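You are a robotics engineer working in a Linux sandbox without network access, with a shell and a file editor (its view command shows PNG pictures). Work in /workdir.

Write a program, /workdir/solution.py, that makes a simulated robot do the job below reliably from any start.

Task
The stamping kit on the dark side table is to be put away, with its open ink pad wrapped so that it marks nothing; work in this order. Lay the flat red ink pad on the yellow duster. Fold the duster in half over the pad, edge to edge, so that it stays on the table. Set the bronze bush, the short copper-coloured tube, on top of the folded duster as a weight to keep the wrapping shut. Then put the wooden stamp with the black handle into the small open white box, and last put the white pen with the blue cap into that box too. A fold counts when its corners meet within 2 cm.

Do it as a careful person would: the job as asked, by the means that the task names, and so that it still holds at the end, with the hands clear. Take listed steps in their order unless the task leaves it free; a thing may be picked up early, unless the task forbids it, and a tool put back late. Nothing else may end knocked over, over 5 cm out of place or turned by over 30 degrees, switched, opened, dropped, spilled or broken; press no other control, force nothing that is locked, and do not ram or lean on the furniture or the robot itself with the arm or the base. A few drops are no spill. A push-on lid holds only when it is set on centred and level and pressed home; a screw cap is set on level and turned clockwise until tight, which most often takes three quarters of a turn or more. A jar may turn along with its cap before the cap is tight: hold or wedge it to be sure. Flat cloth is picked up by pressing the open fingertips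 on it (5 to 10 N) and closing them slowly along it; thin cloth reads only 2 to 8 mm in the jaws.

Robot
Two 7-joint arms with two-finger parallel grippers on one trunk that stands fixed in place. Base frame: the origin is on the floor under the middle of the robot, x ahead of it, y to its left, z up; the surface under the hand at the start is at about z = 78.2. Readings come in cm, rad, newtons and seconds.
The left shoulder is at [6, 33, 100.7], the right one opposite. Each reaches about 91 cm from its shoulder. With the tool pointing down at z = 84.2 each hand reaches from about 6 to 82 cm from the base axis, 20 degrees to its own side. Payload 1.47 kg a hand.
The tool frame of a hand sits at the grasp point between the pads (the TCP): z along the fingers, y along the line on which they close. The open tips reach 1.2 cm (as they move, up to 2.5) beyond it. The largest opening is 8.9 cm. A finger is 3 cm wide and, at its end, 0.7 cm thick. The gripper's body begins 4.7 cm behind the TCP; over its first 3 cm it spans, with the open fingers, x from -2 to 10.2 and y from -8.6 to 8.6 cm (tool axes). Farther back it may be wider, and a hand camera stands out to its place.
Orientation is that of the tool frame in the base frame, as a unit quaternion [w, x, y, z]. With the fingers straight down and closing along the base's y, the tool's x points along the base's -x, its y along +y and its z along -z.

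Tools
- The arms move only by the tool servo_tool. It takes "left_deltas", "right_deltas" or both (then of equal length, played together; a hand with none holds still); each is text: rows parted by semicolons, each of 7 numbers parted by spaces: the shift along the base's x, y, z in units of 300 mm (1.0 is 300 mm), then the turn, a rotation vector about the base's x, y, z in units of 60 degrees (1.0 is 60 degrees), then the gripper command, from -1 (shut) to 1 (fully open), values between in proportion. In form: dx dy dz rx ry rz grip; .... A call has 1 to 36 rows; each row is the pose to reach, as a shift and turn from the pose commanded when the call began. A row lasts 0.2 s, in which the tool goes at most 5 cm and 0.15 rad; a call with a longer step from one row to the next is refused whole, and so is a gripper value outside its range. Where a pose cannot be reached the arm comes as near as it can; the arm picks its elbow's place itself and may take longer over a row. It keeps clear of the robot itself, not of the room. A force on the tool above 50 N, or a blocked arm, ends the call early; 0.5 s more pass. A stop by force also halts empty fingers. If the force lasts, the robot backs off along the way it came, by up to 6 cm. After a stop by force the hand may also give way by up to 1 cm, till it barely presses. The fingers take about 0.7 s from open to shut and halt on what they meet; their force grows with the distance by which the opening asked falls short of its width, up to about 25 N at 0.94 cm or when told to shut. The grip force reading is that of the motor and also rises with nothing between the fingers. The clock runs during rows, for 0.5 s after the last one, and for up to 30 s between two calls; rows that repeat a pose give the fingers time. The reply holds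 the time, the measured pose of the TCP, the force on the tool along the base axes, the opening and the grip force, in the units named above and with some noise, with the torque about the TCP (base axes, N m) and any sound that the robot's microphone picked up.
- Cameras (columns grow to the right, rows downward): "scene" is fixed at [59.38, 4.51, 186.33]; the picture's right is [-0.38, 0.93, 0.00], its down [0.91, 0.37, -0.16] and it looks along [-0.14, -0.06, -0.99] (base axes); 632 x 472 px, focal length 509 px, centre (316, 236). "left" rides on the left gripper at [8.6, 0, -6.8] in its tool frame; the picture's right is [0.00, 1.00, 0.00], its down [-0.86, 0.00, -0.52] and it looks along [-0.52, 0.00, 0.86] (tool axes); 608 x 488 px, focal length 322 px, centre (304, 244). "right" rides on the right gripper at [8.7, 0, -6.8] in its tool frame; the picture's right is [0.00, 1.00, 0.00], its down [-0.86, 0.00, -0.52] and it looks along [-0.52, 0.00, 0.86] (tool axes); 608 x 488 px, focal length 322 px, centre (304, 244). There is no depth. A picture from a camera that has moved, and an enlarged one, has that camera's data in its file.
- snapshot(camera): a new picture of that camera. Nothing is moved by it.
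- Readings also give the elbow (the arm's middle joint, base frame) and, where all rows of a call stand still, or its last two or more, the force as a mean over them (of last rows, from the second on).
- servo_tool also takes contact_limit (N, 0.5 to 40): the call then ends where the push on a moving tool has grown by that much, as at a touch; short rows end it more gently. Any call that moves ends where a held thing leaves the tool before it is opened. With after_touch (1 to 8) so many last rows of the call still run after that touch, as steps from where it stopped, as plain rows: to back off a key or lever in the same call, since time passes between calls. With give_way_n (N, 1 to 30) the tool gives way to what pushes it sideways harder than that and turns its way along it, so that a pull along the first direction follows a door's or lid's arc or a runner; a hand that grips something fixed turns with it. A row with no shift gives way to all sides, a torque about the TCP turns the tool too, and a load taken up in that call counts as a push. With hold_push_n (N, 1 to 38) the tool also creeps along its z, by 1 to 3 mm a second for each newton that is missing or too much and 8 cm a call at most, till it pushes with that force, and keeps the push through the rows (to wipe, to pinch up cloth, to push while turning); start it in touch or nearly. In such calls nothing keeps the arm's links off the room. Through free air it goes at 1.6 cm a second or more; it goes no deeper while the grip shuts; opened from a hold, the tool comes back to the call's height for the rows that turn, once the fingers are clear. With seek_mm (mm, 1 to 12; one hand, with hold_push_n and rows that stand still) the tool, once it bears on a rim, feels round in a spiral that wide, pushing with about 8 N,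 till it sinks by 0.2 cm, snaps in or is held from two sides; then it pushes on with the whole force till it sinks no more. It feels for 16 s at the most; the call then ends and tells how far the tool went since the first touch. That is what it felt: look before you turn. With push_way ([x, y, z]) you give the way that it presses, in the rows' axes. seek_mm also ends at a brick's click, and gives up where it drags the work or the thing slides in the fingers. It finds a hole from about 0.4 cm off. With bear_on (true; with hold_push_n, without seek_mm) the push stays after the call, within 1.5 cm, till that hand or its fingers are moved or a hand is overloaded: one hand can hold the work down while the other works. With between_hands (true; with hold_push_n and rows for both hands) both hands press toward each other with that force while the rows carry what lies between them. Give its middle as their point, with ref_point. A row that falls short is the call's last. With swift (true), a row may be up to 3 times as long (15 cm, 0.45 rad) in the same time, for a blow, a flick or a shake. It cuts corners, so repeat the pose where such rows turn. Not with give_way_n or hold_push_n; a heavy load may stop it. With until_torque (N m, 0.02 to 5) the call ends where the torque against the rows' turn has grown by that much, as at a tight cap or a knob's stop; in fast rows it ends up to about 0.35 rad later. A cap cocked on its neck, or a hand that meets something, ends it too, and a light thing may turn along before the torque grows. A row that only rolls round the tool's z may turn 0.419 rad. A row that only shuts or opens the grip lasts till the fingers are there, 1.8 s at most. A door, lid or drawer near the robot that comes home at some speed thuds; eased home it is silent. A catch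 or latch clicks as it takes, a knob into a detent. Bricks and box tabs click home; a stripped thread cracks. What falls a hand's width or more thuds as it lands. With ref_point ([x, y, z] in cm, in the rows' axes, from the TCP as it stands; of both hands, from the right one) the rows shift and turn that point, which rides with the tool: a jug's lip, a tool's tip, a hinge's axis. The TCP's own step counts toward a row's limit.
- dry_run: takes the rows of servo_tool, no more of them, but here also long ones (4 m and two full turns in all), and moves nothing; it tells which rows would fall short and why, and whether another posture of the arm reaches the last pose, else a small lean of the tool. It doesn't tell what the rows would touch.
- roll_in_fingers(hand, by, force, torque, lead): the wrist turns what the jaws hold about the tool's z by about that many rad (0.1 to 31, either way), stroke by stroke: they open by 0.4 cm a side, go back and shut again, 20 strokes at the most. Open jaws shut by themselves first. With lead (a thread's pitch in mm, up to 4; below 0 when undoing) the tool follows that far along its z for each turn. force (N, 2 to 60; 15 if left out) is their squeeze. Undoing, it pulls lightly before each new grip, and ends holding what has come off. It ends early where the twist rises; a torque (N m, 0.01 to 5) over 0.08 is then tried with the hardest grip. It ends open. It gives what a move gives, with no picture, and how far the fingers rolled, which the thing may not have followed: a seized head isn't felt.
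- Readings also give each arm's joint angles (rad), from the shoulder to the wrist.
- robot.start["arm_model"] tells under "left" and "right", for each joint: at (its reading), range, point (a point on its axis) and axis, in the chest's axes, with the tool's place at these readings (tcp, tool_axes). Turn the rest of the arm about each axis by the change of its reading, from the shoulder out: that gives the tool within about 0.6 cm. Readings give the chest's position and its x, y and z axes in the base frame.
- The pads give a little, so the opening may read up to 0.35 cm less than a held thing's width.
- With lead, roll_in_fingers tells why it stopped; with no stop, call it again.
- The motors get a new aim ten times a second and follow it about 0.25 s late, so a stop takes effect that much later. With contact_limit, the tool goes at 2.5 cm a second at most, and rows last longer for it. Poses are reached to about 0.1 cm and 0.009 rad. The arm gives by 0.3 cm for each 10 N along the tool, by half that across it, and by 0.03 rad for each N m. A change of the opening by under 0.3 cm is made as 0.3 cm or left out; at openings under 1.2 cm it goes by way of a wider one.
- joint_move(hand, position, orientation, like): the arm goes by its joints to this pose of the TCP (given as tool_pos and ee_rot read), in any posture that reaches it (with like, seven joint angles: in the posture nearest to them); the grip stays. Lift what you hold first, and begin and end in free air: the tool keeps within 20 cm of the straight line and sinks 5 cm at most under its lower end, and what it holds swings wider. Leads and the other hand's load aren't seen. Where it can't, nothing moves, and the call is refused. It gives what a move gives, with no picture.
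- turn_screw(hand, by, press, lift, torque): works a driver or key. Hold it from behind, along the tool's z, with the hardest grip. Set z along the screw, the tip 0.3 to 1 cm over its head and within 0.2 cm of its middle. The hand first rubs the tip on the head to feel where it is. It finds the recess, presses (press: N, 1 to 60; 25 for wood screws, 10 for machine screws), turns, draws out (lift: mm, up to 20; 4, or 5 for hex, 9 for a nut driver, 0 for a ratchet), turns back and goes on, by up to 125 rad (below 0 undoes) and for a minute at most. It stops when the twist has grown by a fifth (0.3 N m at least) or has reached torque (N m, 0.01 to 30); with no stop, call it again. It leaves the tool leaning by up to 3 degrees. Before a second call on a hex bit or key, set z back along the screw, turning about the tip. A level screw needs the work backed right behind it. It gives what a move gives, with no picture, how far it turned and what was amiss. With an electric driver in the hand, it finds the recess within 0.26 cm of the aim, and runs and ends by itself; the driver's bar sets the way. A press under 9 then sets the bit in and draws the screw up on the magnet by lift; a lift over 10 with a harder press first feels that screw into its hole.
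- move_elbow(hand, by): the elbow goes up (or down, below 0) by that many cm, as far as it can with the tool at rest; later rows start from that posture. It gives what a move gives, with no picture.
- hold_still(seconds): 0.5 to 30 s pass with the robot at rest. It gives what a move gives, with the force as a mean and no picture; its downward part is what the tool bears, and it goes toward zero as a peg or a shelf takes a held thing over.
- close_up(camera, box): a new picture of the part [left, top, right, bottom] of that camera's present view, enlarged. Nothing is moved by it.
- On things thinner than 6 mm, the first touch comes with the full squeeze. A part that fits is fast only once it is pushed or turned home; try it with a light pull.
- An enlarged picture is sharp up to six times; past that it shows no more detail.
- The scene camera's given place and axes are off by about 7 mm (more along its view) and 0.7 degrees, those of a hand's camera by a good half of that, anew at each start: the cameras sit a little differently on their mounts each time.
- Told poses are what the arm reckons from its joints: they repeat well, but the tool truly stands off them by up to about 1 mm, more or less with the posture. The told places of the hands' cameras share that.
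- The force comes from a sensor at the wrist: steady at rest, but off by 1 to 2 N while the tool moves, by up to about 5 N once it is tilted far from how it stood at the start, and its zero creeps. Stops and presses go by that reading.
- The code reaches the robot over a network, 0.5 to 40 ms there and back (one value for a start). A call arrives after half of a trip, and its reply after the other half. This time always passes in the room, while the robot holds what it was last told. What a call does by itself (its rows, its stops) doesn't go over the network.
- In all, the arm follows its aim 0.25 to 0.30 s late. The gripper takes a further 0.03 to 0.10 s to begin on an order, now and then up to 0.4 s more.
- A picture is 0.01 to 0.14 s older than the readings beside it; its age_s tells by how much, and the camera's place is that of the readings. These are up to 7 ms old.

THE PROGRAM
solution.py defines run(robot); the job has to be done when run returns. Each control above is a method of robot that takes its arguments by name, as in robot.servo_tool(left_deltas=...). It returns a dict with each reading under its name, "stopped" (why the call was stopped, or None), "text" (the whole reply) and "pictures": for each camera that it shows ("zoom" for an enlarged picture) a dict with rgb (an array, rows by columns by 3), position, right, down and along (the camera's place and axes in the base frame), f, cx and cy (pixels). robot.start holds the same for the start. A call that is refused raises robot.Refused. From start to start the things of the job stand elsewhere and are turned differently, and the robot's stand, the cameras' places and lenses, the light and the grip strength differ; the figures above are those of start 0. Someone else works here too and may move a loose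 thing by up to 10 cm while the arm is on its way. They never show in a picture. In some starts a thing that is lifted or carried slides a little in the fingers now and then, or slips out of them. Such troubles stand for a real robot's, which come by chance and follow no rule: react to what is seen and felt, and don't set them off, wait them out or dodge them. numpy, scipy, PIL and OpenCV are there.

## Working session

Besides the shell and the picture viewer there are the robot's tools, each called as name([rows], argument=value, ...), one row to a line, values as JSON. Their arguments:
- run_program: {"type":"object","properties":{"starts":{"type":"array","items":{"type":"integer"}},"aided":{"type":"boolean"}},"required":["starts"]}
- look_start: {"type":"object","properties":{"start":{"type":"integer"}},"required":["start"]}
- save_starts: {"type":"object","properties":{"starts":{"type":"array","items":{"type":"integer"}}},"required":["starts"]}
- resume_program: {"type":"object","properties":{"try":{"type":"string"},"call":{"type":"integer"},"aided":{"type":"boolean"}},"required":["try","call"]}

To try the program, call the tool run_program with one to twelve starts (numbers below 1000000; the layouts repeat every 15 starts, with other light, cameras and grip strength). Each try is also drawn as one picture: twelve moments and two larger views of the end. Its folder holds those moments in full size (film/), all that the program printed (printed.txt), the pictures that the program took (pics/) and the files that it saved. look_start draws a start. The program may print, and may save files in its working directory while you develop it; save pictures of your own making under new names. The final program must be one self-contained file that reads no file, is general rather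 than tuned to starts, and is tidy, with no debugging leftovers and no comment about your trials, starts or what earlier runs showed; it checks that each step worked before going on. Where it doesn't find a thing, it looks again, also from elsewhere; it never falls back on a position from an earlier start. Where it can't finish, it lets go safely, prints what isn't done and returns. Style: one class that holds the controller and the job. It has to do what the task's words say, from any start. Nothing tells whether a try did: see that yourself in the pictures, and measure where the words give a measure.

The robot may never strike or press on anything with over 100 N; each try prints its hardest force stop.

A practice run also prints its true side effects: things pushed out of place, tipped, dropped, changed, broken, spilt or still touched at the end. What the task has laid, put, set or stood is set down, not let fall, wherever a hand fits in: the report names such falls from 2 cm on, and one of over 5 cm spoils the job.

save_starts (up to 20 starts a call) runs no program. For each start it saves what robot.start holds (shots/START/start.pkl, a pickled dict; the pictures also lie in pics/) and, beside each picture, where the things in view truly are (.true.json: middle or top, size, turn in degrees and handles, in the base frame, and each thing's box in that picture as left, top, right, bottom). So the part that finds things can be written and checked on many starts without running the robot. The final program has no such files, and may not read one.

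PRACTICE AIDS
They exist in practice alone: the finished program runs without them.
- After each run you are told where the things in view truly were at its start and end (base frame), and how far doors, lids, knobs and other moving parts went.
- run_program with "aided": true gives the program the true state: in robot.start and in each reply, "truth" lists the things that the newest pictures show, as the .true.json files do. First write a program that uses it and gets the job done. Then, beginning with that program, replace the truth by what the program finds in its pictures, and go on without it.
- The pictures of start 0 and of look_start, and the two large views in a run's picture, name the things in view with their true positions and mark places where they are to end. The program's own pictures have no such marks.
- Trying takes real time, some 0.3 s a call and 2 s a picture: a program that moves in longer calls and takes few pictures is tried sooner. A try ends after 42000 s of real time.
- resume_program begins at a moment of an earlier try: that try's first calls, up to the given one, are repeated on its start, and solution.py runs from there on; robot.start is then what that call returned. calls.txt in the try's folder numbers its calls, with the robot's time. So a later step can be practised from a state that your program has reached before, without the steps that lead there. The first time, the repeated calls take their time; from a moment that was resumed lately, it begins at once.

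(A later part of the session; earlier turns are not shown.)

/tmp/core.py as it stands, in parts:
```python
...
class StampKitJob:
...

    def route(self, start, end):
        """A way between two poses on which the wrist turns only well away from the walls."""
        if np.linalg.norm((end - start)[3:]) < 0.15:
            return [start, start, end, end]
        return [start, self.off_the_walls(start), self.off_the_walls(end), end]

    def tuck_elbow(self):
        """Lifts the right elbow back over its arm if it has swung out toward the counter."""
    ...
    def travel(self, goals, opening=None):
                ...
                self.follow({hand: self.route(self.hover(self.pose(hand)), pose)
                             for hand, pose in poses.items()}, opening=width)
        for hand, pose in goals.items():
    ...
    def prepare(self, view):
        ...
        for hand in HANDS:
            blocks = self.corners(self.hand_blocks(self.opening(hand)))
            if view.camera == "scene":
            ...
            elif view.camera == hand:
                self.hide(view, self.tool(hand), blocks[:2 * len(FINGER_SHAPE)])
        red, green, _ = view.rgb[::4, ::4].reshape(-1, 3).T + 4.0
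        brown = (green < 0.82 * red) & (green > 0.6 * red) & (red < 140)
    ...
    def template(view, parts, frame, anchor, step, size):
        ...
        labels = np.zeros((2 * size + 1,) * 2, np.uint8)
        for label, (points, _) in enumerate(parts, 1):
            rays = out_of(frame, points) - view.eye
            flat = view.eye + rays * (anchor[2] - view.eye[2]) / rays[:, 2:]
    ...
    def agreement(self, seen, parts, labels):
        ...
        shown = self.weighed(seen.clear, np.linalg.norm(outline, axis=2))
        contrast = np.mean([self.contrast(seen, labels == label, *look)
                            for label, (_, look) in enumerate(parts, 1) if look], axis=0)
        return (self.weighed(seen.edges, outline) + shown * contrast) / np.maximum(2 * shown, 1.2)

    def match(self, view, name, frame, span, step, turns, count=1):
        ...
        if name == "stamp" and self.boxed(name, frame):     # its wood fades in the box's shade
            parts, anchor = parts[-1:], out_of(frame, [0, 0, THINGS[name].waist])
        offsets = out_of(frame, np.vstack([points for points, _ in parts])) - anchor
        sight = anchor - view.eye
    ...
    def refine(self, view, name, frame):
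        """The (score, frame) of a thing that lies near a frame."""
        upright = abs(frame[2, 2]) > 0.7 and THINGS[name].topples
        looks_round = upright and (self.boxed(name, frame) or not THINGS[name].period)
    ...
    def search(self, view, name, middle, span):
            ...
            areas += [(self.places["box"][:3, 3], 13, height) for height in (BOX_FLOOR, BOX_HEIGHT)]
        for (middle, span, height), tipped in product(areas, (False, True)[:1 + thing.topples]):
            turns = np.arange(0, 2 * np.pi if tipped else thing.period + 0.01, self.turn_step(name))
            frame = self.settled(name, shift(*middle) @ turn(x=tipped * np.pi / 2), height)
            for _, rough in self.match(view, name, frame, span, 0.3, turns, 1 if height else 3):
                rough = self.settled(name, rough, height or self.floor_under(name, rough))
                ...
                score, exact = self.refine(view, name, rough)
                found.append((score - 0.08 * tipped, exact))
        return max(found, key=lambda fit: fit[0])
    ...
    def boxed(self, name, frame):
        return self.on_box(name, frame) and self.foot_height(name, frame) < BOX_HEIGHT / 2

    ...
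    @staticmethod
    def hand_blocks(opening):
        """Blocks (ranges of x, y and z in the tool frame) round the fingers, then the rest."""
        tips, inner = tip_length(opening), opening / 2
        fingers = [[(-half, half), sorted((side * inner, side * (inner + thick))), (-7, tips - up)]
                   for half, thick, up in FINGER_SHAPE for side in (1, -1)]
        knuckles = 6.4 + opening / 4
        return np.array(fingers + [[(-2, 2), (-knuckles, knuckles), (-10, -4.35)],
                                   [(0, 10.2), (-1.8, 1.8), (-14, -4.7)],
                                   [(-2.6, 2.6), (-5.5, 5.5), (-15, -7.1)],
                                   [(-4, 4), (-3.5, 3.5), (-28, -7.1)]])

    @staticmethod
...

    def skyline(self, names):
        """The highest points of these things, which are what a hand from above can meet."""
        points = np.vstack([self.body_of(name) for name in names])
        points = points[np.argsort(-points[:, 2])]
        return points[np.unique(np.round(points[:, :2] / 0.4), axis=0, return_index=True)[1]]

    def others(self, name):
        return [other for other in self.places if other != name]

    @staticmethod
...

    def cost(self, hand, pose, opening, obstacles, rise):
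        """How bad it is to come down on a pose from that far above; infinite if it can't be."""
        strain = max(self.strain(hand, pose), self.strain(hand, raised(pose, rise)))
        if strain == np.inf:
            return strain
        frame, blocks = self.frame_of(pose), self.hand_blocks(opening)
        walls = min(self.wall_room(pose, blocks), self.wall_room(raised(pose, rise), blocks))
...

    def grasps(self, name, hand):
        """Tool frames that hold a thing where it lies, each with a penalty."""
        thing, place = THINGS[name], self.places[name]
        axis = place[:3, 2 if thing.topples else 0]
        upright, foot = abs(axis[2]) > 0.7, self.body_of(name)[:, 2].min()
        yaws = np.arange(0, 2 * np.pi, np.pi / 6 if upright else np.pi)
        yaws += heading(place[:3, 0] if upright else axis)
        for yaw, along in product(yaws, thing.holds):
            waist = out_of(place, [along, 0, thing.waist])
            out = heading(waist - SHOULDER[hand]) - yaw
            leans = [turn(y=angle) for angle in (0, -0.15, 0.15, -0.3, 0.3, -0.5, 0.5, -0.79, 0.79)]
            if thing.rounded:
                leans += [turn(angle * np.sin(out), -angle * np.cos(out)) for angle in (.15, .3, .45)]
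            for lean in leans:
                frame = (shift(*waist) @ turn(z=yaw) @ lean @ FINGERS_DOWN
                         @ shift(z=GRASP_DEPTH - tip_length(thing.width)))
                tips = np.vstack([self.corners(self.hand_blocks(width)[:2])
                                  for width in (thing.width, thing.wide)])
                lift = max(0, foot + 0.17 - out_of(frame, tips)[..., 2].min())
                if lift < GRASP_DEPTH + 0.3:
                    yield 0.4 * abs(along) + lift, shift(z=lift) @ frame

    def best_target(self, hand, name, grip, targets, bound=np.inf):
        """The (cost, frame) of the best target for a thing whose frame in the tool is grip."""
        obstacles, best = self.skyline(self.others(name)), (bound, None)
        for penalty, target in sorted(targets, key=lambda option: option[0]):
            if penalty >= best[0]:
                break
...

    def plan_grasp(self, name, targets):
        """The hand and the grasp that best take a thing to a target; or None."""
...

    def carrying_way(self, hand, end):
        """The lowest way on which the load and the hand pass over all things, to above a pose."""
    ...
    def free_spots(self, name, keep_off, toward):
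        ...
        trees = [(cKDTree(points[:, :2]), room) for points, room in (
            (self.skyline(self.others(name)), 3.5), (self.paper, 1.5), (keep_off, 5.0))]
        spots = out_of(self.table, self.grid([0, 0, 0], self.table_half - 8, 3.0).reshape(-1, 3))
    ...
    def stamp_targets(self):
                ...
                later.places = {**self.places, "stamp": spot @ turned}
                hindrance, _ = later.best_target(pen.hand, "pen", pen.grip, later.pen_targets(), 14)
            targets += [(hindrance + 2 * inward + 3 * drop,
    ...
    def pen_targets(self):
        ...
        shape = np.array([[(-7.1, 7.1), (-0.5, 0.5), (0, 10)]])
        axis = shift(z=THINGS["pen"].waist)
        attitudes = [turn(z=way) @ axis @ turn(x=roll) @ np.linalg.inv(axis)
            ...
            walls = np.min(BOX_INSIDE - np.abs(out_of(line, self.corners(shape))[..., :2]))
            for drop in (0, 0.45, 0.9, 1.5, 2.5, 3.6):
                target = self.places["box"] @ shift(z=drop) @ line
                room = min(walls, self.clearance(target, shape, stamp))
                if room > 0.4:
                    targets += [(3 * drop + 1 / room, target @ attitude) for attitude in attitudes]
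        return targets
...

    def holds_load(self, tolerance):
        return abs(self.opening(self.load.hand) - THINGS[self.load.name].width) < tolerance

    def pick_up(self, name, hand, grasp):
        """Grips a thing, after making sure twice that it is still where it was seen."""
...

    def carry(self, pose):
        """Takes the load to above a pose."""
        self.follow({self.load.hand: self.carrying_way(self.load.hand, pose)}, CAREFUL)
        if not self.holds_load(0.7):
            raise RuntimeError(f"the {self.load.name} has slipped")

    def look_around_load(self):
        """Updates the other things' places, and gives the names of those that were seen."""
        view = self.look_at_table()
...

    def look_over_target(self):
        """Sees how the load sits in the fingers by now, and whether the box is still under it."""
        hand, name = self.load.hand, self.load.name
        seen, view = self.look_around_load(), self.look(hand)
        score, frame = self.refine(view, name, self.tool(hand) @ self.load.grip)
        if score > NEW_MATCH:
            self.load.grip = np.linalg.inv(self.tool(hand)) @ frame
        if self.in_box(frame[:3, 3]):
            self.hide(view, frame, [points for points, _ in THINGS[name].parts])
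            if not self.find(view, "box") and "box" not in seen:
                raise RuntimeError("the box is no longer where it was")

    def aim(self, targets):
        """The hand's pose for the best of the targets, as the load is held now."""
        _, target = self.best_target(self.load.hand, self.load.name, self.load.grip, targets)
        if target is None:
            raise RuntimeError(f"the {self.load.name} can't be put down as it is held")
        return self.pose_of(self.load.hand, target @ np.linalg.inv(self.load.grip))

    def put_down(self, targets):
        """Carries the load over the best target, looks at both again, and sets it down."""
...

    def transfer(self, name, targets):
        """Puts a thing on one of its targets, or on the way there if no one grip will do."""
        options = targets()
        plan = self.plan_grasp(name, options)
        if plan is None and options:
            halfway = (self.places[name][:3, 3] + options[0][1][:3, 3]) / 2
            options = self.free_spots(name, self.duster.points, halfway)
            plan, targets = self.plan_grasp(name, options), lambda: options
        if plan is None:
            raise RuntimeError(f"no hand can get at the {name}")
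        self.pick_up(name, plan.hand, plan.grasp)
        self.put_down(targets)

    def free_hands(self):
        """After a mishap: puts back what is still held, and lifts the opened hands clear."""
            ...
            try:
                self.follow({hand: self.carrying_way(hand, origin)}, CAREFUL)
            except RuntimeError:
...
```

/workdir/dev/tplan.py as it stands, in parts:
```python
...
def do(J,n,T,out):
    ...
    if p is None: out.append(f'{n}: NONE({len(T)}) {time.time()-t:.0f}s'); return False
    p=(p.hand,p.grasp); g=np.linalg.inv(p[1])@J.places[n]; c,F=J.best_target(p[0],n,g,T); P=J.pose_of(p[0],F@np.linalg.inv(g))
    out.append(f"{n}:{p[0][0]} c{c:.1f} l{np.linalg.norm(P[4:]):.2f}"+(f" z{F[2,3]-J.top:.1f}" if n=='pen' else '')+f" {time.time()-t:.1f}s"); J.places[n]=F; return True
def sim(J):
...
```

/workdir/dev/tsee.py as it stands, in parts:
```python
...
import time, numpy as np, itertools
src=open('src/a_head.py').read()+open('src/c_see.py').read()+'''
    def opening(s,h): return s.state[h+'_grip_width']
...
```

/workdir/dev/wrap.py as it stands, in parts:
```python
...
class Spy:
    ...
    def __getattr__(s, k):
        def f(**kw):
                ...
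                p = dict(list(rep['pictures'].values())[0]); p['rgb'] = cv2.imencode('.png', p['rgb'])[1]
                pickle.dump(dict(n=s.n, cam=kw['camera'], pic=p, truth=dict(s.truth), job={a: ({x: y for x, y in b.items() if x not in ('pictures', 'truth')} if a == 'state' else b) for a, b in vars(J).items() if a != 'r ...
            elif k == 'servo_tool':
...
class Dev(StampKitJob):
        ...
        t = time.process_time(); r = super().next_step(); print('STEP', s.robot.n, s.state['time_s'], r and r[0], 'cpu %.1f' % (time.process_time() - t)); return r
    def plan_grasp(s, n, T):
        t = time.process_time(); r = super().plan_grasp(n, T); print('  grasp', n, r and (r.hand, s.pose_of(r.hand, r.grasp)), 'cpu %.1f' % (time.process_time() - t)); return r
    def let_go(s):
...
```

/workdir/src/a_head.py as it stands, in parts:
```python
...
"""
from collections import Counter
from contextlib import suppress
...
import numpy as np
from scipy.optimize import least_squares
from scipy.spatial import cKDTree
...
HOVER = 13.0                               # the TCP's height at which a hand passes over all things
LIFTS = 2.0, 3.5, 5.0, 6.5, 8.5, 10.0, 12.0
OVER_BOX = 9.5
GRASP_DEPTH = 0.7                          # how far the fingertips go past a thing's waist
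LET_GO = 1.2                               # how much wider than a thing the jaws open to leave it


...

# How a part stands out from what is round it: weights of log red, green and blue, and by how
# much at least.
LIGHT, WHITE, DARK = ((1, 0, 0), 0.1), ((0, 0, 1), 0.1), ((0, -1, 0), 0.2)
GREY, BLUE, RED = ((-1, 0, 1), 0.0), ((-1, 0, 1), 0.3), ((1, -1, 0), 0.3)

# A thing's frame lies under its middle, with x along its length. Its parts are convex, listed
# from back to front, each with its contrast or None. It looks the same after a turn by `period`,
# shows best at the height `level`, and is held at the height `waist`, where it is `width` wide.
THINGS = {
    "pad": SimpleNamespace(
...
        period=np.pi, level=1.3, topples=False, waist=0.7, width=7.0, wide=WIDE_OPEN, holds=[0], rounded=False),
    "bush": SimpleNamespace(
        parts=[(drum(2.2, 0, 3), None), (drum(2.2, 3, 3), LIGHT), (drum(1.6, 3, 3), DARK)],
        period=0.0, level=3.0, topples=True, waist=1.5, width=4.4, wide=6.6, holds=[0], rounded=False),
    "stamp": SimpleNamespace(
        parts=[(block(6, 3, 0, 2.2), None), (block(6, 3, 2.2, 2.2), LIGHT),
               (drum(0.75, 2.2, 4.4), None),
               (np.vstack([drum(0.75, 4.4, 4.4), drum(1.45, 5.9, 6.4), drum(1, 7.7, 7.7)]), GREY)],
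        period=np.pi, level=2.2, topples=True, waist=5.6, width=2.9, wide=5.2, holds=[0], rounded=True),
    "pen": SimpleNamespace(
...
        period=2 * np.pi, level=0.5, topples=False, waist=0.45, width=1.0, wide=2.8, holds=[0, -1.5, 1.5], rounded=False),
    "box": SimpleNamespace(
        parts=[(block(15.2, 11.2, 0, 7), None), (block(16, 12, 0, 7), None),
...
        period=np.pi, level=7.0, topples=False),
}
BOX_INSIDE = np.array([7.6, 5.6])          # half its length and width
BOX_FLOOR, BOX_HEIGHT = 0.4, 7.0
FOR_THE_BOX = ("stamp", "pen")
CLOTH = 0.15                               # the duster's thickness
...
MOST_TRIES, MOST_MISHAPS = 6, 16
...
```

```bash
cd /workdir && cp -r src src_012 && cat > /tmp/e.py <<'E'
import sys,re; sys.path.insert(0,'dev')
from ed import *
p='src/a_head.py'; s=open(p).read()
a=s.index("# How a part stands out"); b=s.index("BOX_INSIDE =")
s=s[:a]+'''# How a part stands out from what is round it: weights of log red, green and blue, and by how
# much at least.
LIGHT, WHITE, DARK = ((1, 0, 0), 0.1), ((0, 0, 1), 0.1), ((0, -1, 0), 0.2)
GREY, BLUE, RED, BRONZE = ((-1, 0, 1), 0), ((-1, 0, 1), 0.3), ((1, -1, 0), 0.3), ((1, 0, -1), 0.1)

# A place to grip: its middle, its width, how far the fingertips go past it, and the axis along
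# which the jaws close, or None where the thing is round.
Hold = namedtuple("Hold", "point width depth axis", defaults=[None])

# A thing's frame lies under its middle, with x along its length. Its parts are convex, listed
# from the bottom up, each with its contrast or None. It looks the same after a turn by `period`,
# shows best at the height `level`, and may come to rest turned by one of its `falls`.
Thing = namedtuple("Thing", "parts period level holds falls", defaults=[(), ()])

KNOB = np.vstack([drum(0.75, 4.4, 4.4), drum(1.45, 5.9, 6.4), drum(1.0, 7.7, 7.7)])
THINGS = {
    "pad": Thing(
        parts=[(block(10, 7, 0, 1.2), GREY), (block(8.8, 5.8, 1.3, 1.3), RED)],
        period=np.pi, level=1.3, holds=[Hold((0, 0, 0.7), 7.0, 0.6, axis=1)]),
    "bush": Thing(
        parts=[(drum(2.2, 0, 3), BRONZE), (drum(2.2, 3, 3), LIGHT), (drum(1.6, 3, 3), DARK)],
        period=0.0, level=3.0, falls=[turn(x=np.pi / 2)],
        holds=[Hold((0, 0, 1.5), 4.4, 1.0), Hold((0, 0, 1.5), 3.0, 1.5, axis=2)]),
    "stamp": Thing(
        parts=[(block(5.6, 2.7, 0, 0.4), None), (block(6, 3, 0.4, 2.2), LIGHT),
               (drum(0.7, 2.2, 4.4), None), (KNOB, GREY)],
        period=np.pi, level=2.2, falls=[turn(x=np.pi / 2), turn(y=1.9)],
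        holds=[Hold((0, 0, 5.9), 2.9, 2.2), Hold((0, 0, 1.3), 3.0, 1.5, axis=1),
               Hold((0, 0, 1.3), 6.0, 1.2, axis=0)]),
    "pen": Thing(
        parts=[(rod(0.42, -7.1, 2.0, 0.45), WHITE), (rod(0.48, 2.0, 7.1, 0.48), BLUE)],
        period=2 * np.pi, level=0.45,
        holds=[Hold((x, 0, 0.45), 1.0, 0.5) for x in (0, -1.5, 1.5, -4, 4, -6, 6)]),
    "box": Thing(
        parts=[(block(15.2, 11.2, 0, 7), None), (block(16, 12, 0, 7), None),
               (block(16, 12, 7, 7), LIGHT), (block(15.2, 11.2, 7, 7), None)],
        period=np.pi, level=7.0),
}
'''+s[b:]
s=s.replace("from collections import Counter","from collections import Counter, namedtuple")
s=s.replace("from scipy.optimize","from scipy.ndimage import maximum_filter1d\nfrom scipy.optimize")
s=s.replace('''LIFTS = 2.0, 3.5, 5.0, 6.5, 8.5, 10.0, 12.0
OVER_BOX = 9.5
GRASP_DEPTH = 0.7                          # how far the fingertips go past a thing's waist
LET_GO = 1.2                               # how much wider than a thing the jaws open to leave it
''','''CARRY_GAP = 1.8                            # the height at which a load passes over what is below
TAKE_HOLD, LET_GO = 1.6, 1.2               # how much wider than a thing the jaws open for that
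FIRM_GRIP = 1.5                            # the greatest penalty of a grip for a long way
''')
open(p,'w').write(s)
method('route','''
    def route(self, start, end):
        """A way between two poses on which the wrist turns only well away from the walls."""
        if np.linalg.norm((end - start)[3:]) < 0.15:
            return [start, start, end, end]
        return [start, self.off_the_walls(start), self.off_the_walls(end), end]
''')
method('follow','''
    def follow(self, ways, last_leg, step, opening=None):
        """Moves hands along their ways, minding the elbow before so many last poses."""
        self.move({hand: way[:-last_leg] for hand, way in ways.items()}, step, opening)
        if "right" in ways:
            self.tuck_elbow()
        self.move({hand: way[-last_leg:] for hand, way in ways.items()}, step)
''')
sub('for hand, pose in poses.items()}, opening=width)','for hand, pose in poses.items()}, 1, BRISK, width)')
sub('''                self.hide(view, self.tool(hand), blocks[:2 * len(FINGER_SHAPE)])
''','''                finger = blocks[:len(FINGER_SHAPE)].clip([-np.inf, self.opening(hand) / 2, -np.inf])
                self.hide(view, self.tool(hand), [*finger, *finger * [1, -1, 1]])
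''')
sub('''        for label, (points, _) in enumerate(parts, 1):
''','''        back_to_front = 1 if into(frame, view.eye)[2] > 2 else -1
        for label, (points, _) in list(enumerate(parts, 1))[::back_to_front]:
''')
sub('''        contrast = np.mean([self.contrast(seen, labels == label, *look)
                            for label, (_, look) in enumerate(parts, 1) if look], axis=0)
''','''        contrast = np.mean([self.contrast(seen, labels == label, *look)
                            for label, (_, look) in enumerate(parts, 1)
                            if look and np.sum(labels == label) * seen.step ** 2 > 2] or [0], axis=0)
''')
sub('''out_of(frame, [0, 0, THINGS[name].waist])
        offsets''','''out_of(frame, KNOB.mean(0))
        offsets''')
sub('abs(frame[2, 2]) > 0.7 and THINGS[name].topples','abs(frame[2, 2]) > 0.7 and THINGS[name].falls')
sub('''        for (middle, span, height), tipped in product(areas, (False, True)[:1 + thing.topples]):
            turns = np.arange(0, 2 * np.pi if tipped else thing.period + 0.01, self.turn_step(name))
            frame = self.settled(name, shift(*middle) @ turn(x=tipped * np.pi / 2), height)
''','''        for (middle, span, height), attitude in product(areas, (np.eye(4), *thing.falls)):
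            fallen = attitude[2, 2] < 1
            turns = np.arange(0, 2 * np.pi if fallen else thing.period + 0.01, self.turn_step(name))
            frame = self.settled(name, shift(*middle) @ attitude, height)
''')
sub('score - 0.08 * tipped','score - 0.03 * fallen')
sub('self.foot_height(name, frame) < BOX_HEIGHT / 2','self.foot_height(name, frame) < 0.65 * BOX_HEIGHT')
method('hand_blocks','''
    def hand_blocks(opening):
        """Blocks (ranges of x, y and z in the tool frame) round the jaws, then round the rest."""
        tips, inner, knuckles = tip_length(opening), opening / 2, 6.4 + opening / 4
        jaws = [[(-half, half), (-inner - thick, inner + thick), (-7, tips - up)]
                for half, thick, up in FINGER_SHAPE]
        return np.array(jaws + [[(-2, 2), (-knuckles, knuckles), (-10, -4.35)],
                                [(0, 10.2), (-1.8, 1.8), (-14, -4.7)],
                                [(-2.6, 2.6), (-5.5, 5.5), (-15, -7.1)],
                                [(-4, 4), (-3.5, 3.5), (-28, -7.1)]])
''')
method('skyline','''
    def skyline(self, names):
        """These things' highest points and a few below, which a hand from above can't pass."""
        points = np.vstack([self.body_of(name) for name in names])
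        points = points[np.argsort(-points[:, 2])]
        tops = points[np.unique(np.round(points[:, :2] / 0.4), axis=0, return_index=True)[1]]
        columns = np.vstack([tops - [0, 0, depth] for depth in (0, 3, 6)])
        return columns[columns[:, 2] > self.top]
''')
method('grasps','''
    def grasps(self, name, hand):
        """The (penalty, hold, tool frame) of each way to grip a thing where it lies."""
        thing, place, body = THINGS[name], self.places[name], self.body_of(name)
        spindle = place[:3, 2 if thing.falls else 0]
        upright = abs(spindle[2]) > 0.7
        for hold in thing.holds:
            point = out_of(place, hold.point)
            if hold.axis is not None:
                closing, turns = place[:3, hold.axis], 2
            else:
                closing, turns = (place[:3, 1], 12) if upright else (np.cross([0, 0, 1], spindle), 2)
            if abs(closing[2]) > 0.5 or body[:, 2].max() > point[2] + 5:
                continue
            for yaw in heading(closing) + np.pi / 2 + np.arange(turns) * 2 * np.pi / turns:
                leans = [turn(y=angle) for angle in (0, -0.15, 0.15, -0.3, 0.3, -0.5, 0.5, -0.8, 0.8)]
                if upright and name == "stamp":     # a knob can be taken from any side
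                    out = heading(point - SHOULDER[hand]) - yaw
                    leans += [turn(by * np.sin(out), -by * np.cos(out)) for by in (0.15, 0.3)]
                for lean in leans:
                    frame = (shift(*point) @ turn(z=yaw) @ lean @ FINGERS_DOWN
                             @ shift(z=hold.depth - tip_length(hold.width)))
                    tips = out_of(frame, self.corners(self.hand_blocks(hold.width))[0])
                    lift = max(0, body[:, 2].min() + 0.17 - tips[:, 2].min())
                    penalty = 0.4 * abs(hold.point[0]) + 14 * (1 - lean[2, 2])
                    yield penalty, hold, shift(z=lift) @ frame
''')
method('best_target','''
    def best_target(self, load, targets, bound=np.inf):
        """The cost and the hand's pose for the best of the (penalty, frame) targets of a load."""
        obstacles, best = self.skyline(self.others(load.name)), (bound, None)
        for penalty, target in sorted(targets, key=lambda option: option[0]):
            if penalty >= best[0]:
                break
            pose = self.pose_of(load.hand, target @ np.linalg.inv(load.grip))
            rise = CARRY_GAP + BOX_HEIGHT * self.in_box(target[:3, 3])
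            cost = penalty + self.cost(load.hand, pose, load.hold.width + LET_GO, obstacles, rise,
                                       best[0] - penalty)
            if cost < best[0]:
                best = cost, pose
        return best
''')
sub('''    def cost(self, hand, pose, opening, obstacles, rise):''','''    def cost(self, hand, pose, opening, obstacles, rise, bound=np.inf):''')
sub('''        if strain == np.inf:
            return strain
''','''        if strain >= bound:
            return np.inf
''')
method('plan_grasp','''
    def plan_grasp(self, name, targets, worst_grip=FIRM_GRIP):
        """The load that a thing best becomes on its way to one of the targets; or None."""
        obstacles, options = self.skyline(self.others(name)), []
        for hand in HANDS:
            for penalty, hold, frame in self.grasps(name, hand):
                pose = self.pose_of(hand, frame)
                crossing = max(0, -SIDE[hand] * pose[1]) / 20
                cost = self.cost(hand, pose, hold.width + TAKE_HOLD, obstacles, HOVER - 2)
                load = SimpleNamespace(name=name, hand=hand, hold=hold, origin=pose,
                                       grip=np.linalg.inv(frame) @ self.places[name])
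                if penalty <= worst_grip:
                    options.append((penalty + crossing + cost, load))
        least, best = np.inf, None
        for cost, load in sorted(options, key=lambda option: option[0]):
            if cost >= least:
                break
            more, pose = self.best_target(load, targets, least - cost)
            if pose is not None:
                least, best = cost + more, load
        return best

    def safest_route(self, end):
        """The load's route, bent so that a slip would most likely leave it on the bare table."""
        hand = self.load.hand
        things = np.vstack([self.skyline(self.others(self.load.name)), self.duster.points])
        things = cKDTree(things[:, :2])

        def risk(route):
            poses = self.in_steps(route, 2.0)
            return np.sum(1 + 3 * (things.query(poses[:, :2])[0] < 6)
                          + 6 * ~self.on_table(poses[:, :3], 5)
                          + 50 * np.isinf([self.strain(hand, pose) for pose in poses]))

        start, first, last, end = straight = self.route(self.pose(hand), end)
        bends = [self.off_the_walls((first + last) / 2 + [x, y, 0, 0, 0, 0])
                 for x, y in product(range(-21, 22, 7), repeat=2)]
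        return min([straight] + [[start, first, bend, last, end] for bend in bends], key=risk)
''')
method('carrying_way','''
    def skimming(self, poses):
        """The poses at the least heights at which the load and its hand pass over all things."""
        cloth = self.duster.points[::9] + [0, 0, WRAPPED_HEIGHT * self.doubled()]
        obstacles = np.vstack([self.skyline(self.others(self.load.name)), cloth])
        blocks, poses = self.hand_blocks(self.load.hold.width), np.array(poses)
        for pose in poses:
            body = out_of(self.frame_of(pose) @ self.load.grip, self.points_of(self.load.name))
            below = cKDTree(body[:, :2]).query(obstacles[:, :2])[0] < 2.5
            pose[2] += obstacles[below, 2].max(initial=self.top) + CARRY_GAP - body[:, 2].min()
            while self.clearance(self.frame_of(pose), blocks, obstacles) < 1.5:
                pose[2] += 0.5
        poses[:, 2] = maximum_filter1d(poses[:, 2], 3)
        return poses
''')
sub('''(self.skyline(self.others(name)), 3.5), (self.paper, 1.5), (keep_off, 5.0))]''','''(self.skyline(self.others(name)), 3.5), (self.skyline(["box"]), 8.0),
            (self.paper, 1.5), (keep_off, 5.0))]''')
sub('''later.best_target(pen.hand, "pen", pen.grip, later.pen_targets(), 14)''','''later.best_target(pen, later.pen_targets(), 14)''')
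sub('axis = shift(z=THINGS["pen"].waist)','axis = shift(z=THINGS["pen"].level)')
sub('''            for drop in (0, 0.45, 0.9, 1.5, 2.5, 3.6):''','''            for drop in (0, 0.5, 1.0, 1.5, 2.5, 3.5):''')
sub('''                if room > 0.4:
                    targets += [(3 * drop + 1 / room, target @ attitude) for attitude in attitudes]''','''                if room > 0.6:
                    penalty = drop + 0.6 * drop ** 2 + 2 / room
                    targets += [(penalty, target @ attitude) for attitude in attitudes]''')
method('holds_load','''
    def holds_load(self, tolerance):
        return abs(self.opening(self.load.hand) - self.load.hold.width) < tolerance
''')
method('pick_up','''
    def pick_up(self, load):
        """Grips a thing, after making sure twice that it is still where it was seen."""
        name, hand, width = load.name, load.hand, load.hold.width
        self.travel({hand: self.hover(load.origin)}, width + TAKE_HOLD)
        self.confirm_place(self.look(hand), name, 1.5)
        pose = load.origin = self.pose_of(hand, self.places[name] @ np.linalg.inv(load.grip))
        self.descend({hand: [self.hover(pose), raised(pose, 4)]})
        self.feel(hand, pose)
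        self.confirm_pose(hand, pose)
        self.confirm_place(self.look(hand), name, 1.0)
        self.play({hand: [pose] * 4}, np.linspace(width + 0.6, max(0, width - 1.5), 4))
        grip = np.linalg.inv(self.tool(hand)) @ self.places[name]
        load.grip = shift(y=-out_of(grip, load.hold.point)[1]) @ grip     # the jaws centre it
        self.load = load
        if not self.holds_load(0.35):
            self.load = None
            raise RuntimeError(f"the fingers missed the {name}")
''')
method('carry','''
    def carry(self, pose):
        """Takes the load to just above a pose, keeping it low."""
        route = self.safest_route(pose)
        last_leg = self.in_steps(route[-2:], 2.0)
        way = self.skimming([route[0], *self.in_steps(route[:-1], 2.0), *last_leg])
        self.follow({self.load.hand: way}, len(last_leg), CAREFUL)
''')
method('look_around_load','''
    def without_load(self, view):
        parts = [points for points, _ in THINGS[self.load.name].parts]
        self.hide(view, self.tool(self.load.hand) @ self.load.grip, parts)
        return view

    def look_around_load(self):
        """Updates the other things' places, and gives the names of those that were seen."""
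        view = self.without_load(self.look_at_table())
        return [name for name in self.in_sight() if name != self.load.name and self.find(view, name)]
''')
method('look_over_target','''
    def look_over_target(self):
        """Makes sure that the load is still held, and that the box is still under it."""
        if not self.holds_load(0.7):
            raise RuntimeError(f"the {self.load.name} has slipped")
        over_box = self.in_box((self.tool(self.load.hand) @ self.load.grip)[:3, 3])
        seen = self.look_around_load()
        if over_box and not (self.find(self.without_load(self.look(self.load.hand)), "box")
                             or "box" in seen):
            raise RuntimeError("the box is no longer where it was")
''')
method('aim','''
    def aim(self, targets):
        """The hand's pose for the best of the targets, as the load is held now."""
        _, pose = self.best_target(self.load, targets)
        if pose is None:
            raise RuntimeError(f"the {self.load.name} can't be put down as it is held")
        return pose
''')
method('transfer','''
    def transfer(self, name, targets):
        """Puts a thing on one of its targets, or on the way there if no firm grip will do."""
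        options = targets()
        load = self.plan_grasp(name, options)
        if load is None and options:
            halfway = (self.places[name][:3, 3] + options[0][1][:3, 3]) / 2
            options = self.free_spots(name, self.duster.points, halfway)
            load, targets = self.plan_grasp(name, options, np.inf), lambda: options
        if load is None:
            raise RuntimeError(f"no hand can get at the {name}")
        self.pick_up(load)
        self.put_down(targets)
''')
sub('self.follow({hand: self.carrying_way(hand, origin)}, CAREFUL)','self.carry(origin)')
sub('''    def plan_grasp(s, n, T):
        t = time.process_time(); r = super().plan_grasp(n, T); print('  grasp', n, r and (r.hand, s.pose_of(r.hand, r.grasp)),''','''    def plan_grasp(s, n, *T):
        t = time.process_time(); r = super().plan_grasp(n, *T); print('  grasp', n, r and (r.hand, r.origin, tuple(r.hold)),''')
sub("if a != 'robot'})","if a not in ('robot', 'load')} | {'load': J.load and SimpleNamespace(**{**vars(J.load), 'hold': SimpleNamespace(**J.load.hold._asdict())})})")
s=open('dev/tplan.py').read()
s=s.replace("p=(p.hand,p.grasp); g=np.linalg.inv(p[1])@J.places[n]; c,F=J.best_target(p[0],n,g,T); P=J.pose_of(p[0],F@np.linalg.inv(g))","c,P=J.best_target(p,T); F=J.frame_of(P)@p.grip; J.load=p; J.pose=lambda h:J.load.origin; R=J.safest_route(P); W=J.skimming([R[0],*J.in_steps(R,2.)]); J.ways=getattr(J,'ways',[])+[(n,W)]; p=(p.hand,)")
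s=s.replace("""f" z{F[2,3]-J.top:.1f}" if""","""f" z{F[2,3]-J.top:.1f} {into(J.places['box'],out_of(F,[7.1,0,.45]))[:2]}" if""")
open('dev/tplan.py','w').write(s)
E
python3 /tmp/e.py; dev/build.sh dev; grep -n "waist\|topples\|\.wide\|rounded\|LIFTS\|OVER_BOX" /tmp/core.py; export OMP_NUM_THREADS=1; (python3 dev/tplan.py 0 2 4 5 7 8 10 12 13 23 > /tmp/p.txt 2>&1 &) ; cat > /tmp/a.py <<'E'
import sys,re,time; sys.path.insert(0,'dev')
from rec import *
ims=[];lab=[]
for run,n0 in (('012_start11',146),('012_start3',120)):
    k=0
    for d in recs(run):
        if d['n']<n0 or d['job']['load']: continue
        J,v=load(d); t=d['truth']['paid stamp']; t0=time.time(); sc,F=J.search(v,'stamp',*((J.table[:3,3],J.table_half+8) if d['cam']=='scene' else (np.array(t['centre'])+[4,4,0],13))); k+=1
        print(run,d['n'],sc,out_of(F,[0,0,3.9])-t['centre'],F[2,2],time.time()-t0)
        if k==1:
            J.places['stamp']=F; t0=time.time(); T=J.stamp_targets(); L=J.plan_grasp('stamp',T); print(L and (L.hand,L.origin,L.hold,J.best_target(L,T)),time.time()-t0)
        v.rgb=v.rgb.copy(); draw(J,v,v.rgb,'stamp',F,(0,255,0)); ims.append(crop(J,v,t['centre'],8,300)); lab.append(f"{d['n']} {sc:.2f}")
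        if k==3: break
mont(ims,3,'/tmp/m.png',1,lab)
d=one('012_start8',144); J,v=load(d); L=J.plan_grasp('pen',J.pen_targets()); print(L); T=J.free_spots('pen',J.duster.points,J.places['pen'][:3,3]); L=J.plan_grasp('pen',T,np.inf); print(L and (L.hand,L.origin,L.hold,J.best_target(L,T)))
E
python3 /tmp/a.py; sleep 20; cat /tmp/p.txt
```

```text
1379 solution.py
012_start11 147 0.5669445705413818 [-0.13 -0.17  0.06] -0.3232895668635033 6.192775011062622
None 2.958951711654663
012_start11 150 0.5657334041595459 [-0.05 -0.1   0.06] -0.3232895668635033 5.862818479537964
012_start11 153 0.3108410549163818 [0.3  1.63 0.06] -0.32328956686350324 5.155432939529419
012_start3 121 0.5882494759559631 [-0.1   0.07  0.09] 6.123233995736766e-17 6.5078277587890625
('right', array([ 52.02, -34.43,  79.71,  -3.92,   0.  ,   0.  ]), Hold(point=(0, 0, 5.9), width=2.9, depth=2.2, axis=None), (np.float64(17.663855751685784), array([ 66.78, -27.21,  81.51,  -3.68,   0.  ,   0.  ]))) 2.2231621742248535
012_start3 124 0.5730503511428833 [-0.11  0.11  0.09] 6.123233995736766e-17 6.3602375984191895
012_start3 127 0.5022961211204529 [-0.05  0.13  0.09] 6.123233995736766e-17 5.355802536010742
None
('right', array([ 50.67, -30.34,  80.88,  -2.76,  -0.14,  -0.06]), Hold(point=(-6, 0, 0.45), width=1.0, depth=0.5, axis=None), (np.float64(3.5469231316474668), array([ 41.45, -27.29,  80.88,  -2.76,  -0.14,  -0.06])))
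```

View /tmp/m.png

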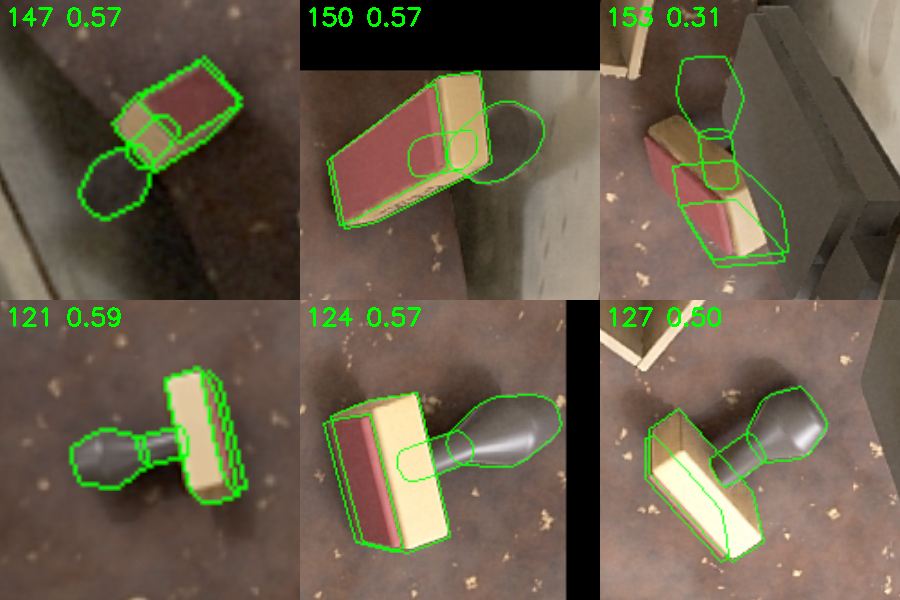

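```bash
cd /workdir; cat /tmp/p.txt; ps aux | grep python | head; wc -l src/*
```

```text
0 [0. 0.] [] 0.0s | pad:l c0.2 l0.00 0.1s | bush:r c0.5 l0.00 0.2s | stamp:r c8.2 l0.00 0.6s | pen:r c5.8 l0.00 z1.4 [-6.15 -3.55] 0.9s
2 [-1.49  0.19] [] 0.0s | pad:l c0.2 l0.00 0.1s | bush:r c0.5 l0.00 0.2s | stamp:r c9.5 l0.00 0.4s | pen:r c6.8 l0.00 z1.4 [ 6.15 -3.55] 1.4s
4 [-4.61  1.13] [] 0.2s | pad:l c0.2 l0.00 0.1s | bush:r c0.5 l0.00 0.2s | stamp:r c11.0 l0.00 0.5s | pen:r c8.2 l0.15 z1.9 [-6.67  1.43] 1.7s
5 [0. 0.] [] 0.0s | pad:l c0.2 l0.00 0.1s | bush:r c0.5 l0.00 0.2s | stamp:r c9.3 l0.00 0.6s | pen:r c10.7 l0.00 z2.9 [6.67 4.43] 0.3s
7 [-5.99 -0.25] ['pen'] 0.7s | pen:r c3.0 l0.00 z0.0 [10.57 21.36] 0.2s | pad:l c0.2 l0.00 0.1s | bush:r c0.5 l0.00 0.3s | stamp:r c10.6 l0.15 0.3s | pen:r c7.5 l0.15 z1.9 [-6.67 -4.43] 1.0s
8 [-1.5   0.06] [] 0.0s | pad:l c0.2 l0.00 0.1s | bush:r c0.5 l0.00 0.4s | stamp:r c9.7 l0.00 0.5s | pen:r c7.2 l0.00 z1.4 [-6.15 -3.55] 1.8s
10 [-13.23   3.08] ['pen'] 0.9s | pen:r c4.7 l0.00 z0.0 [ 5.01 28.82] 0.3s | pad:l c0.2 l0.00 0.1s | bush:r c0.5 l0.00 0.2s | stamp:r c13.8 l0.30 0.5s | pen:r c15.8 l0.15 z3.9 [-6.67 -0.43] 0.4s
12 [0. 0.] [] 0.0s | pad:l c0.2 l0.00 0.1s | bush:r c0.5 l0.00 0.3s | stamp:r c10.7 l0.15 0.5s | pen:r c11.0 l0.00 z2.9 [-6.67  4.43] 0.3s
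13 [0. 0.] [] 0.0s | pad:l c0.2 l0.00 0.1s | bush:r c0.5 l0.00 0.2s | stamp:r c9.7 l0.00 0.6s | pen:r c11.0 l0.00 z2.9 [-6.67  0.43] 0.3s
23 [-5.94  1.72] ['bush'] 1.1s | bush:r c1.4 l0.00 0.2s | pad:l c0.2 l0.00 0.1s | bush:r c0.5 l0.00 0.4s | stamp:r c11.1 l0.00 0.6s | pen:r c7.6 l0.15 z1.4 [-5.44 -4.56] 1.9s
agent     4634  0.0  0.0   4320  2628 ?        S    02:03   0:00 grep python
  183 src/a_head.py
  139 src/b_move.py
  305 src/c_see.py
  113 src/d_find.py
  295 src/e_plan.py
  277 src/f_job.py
 1312 total
```

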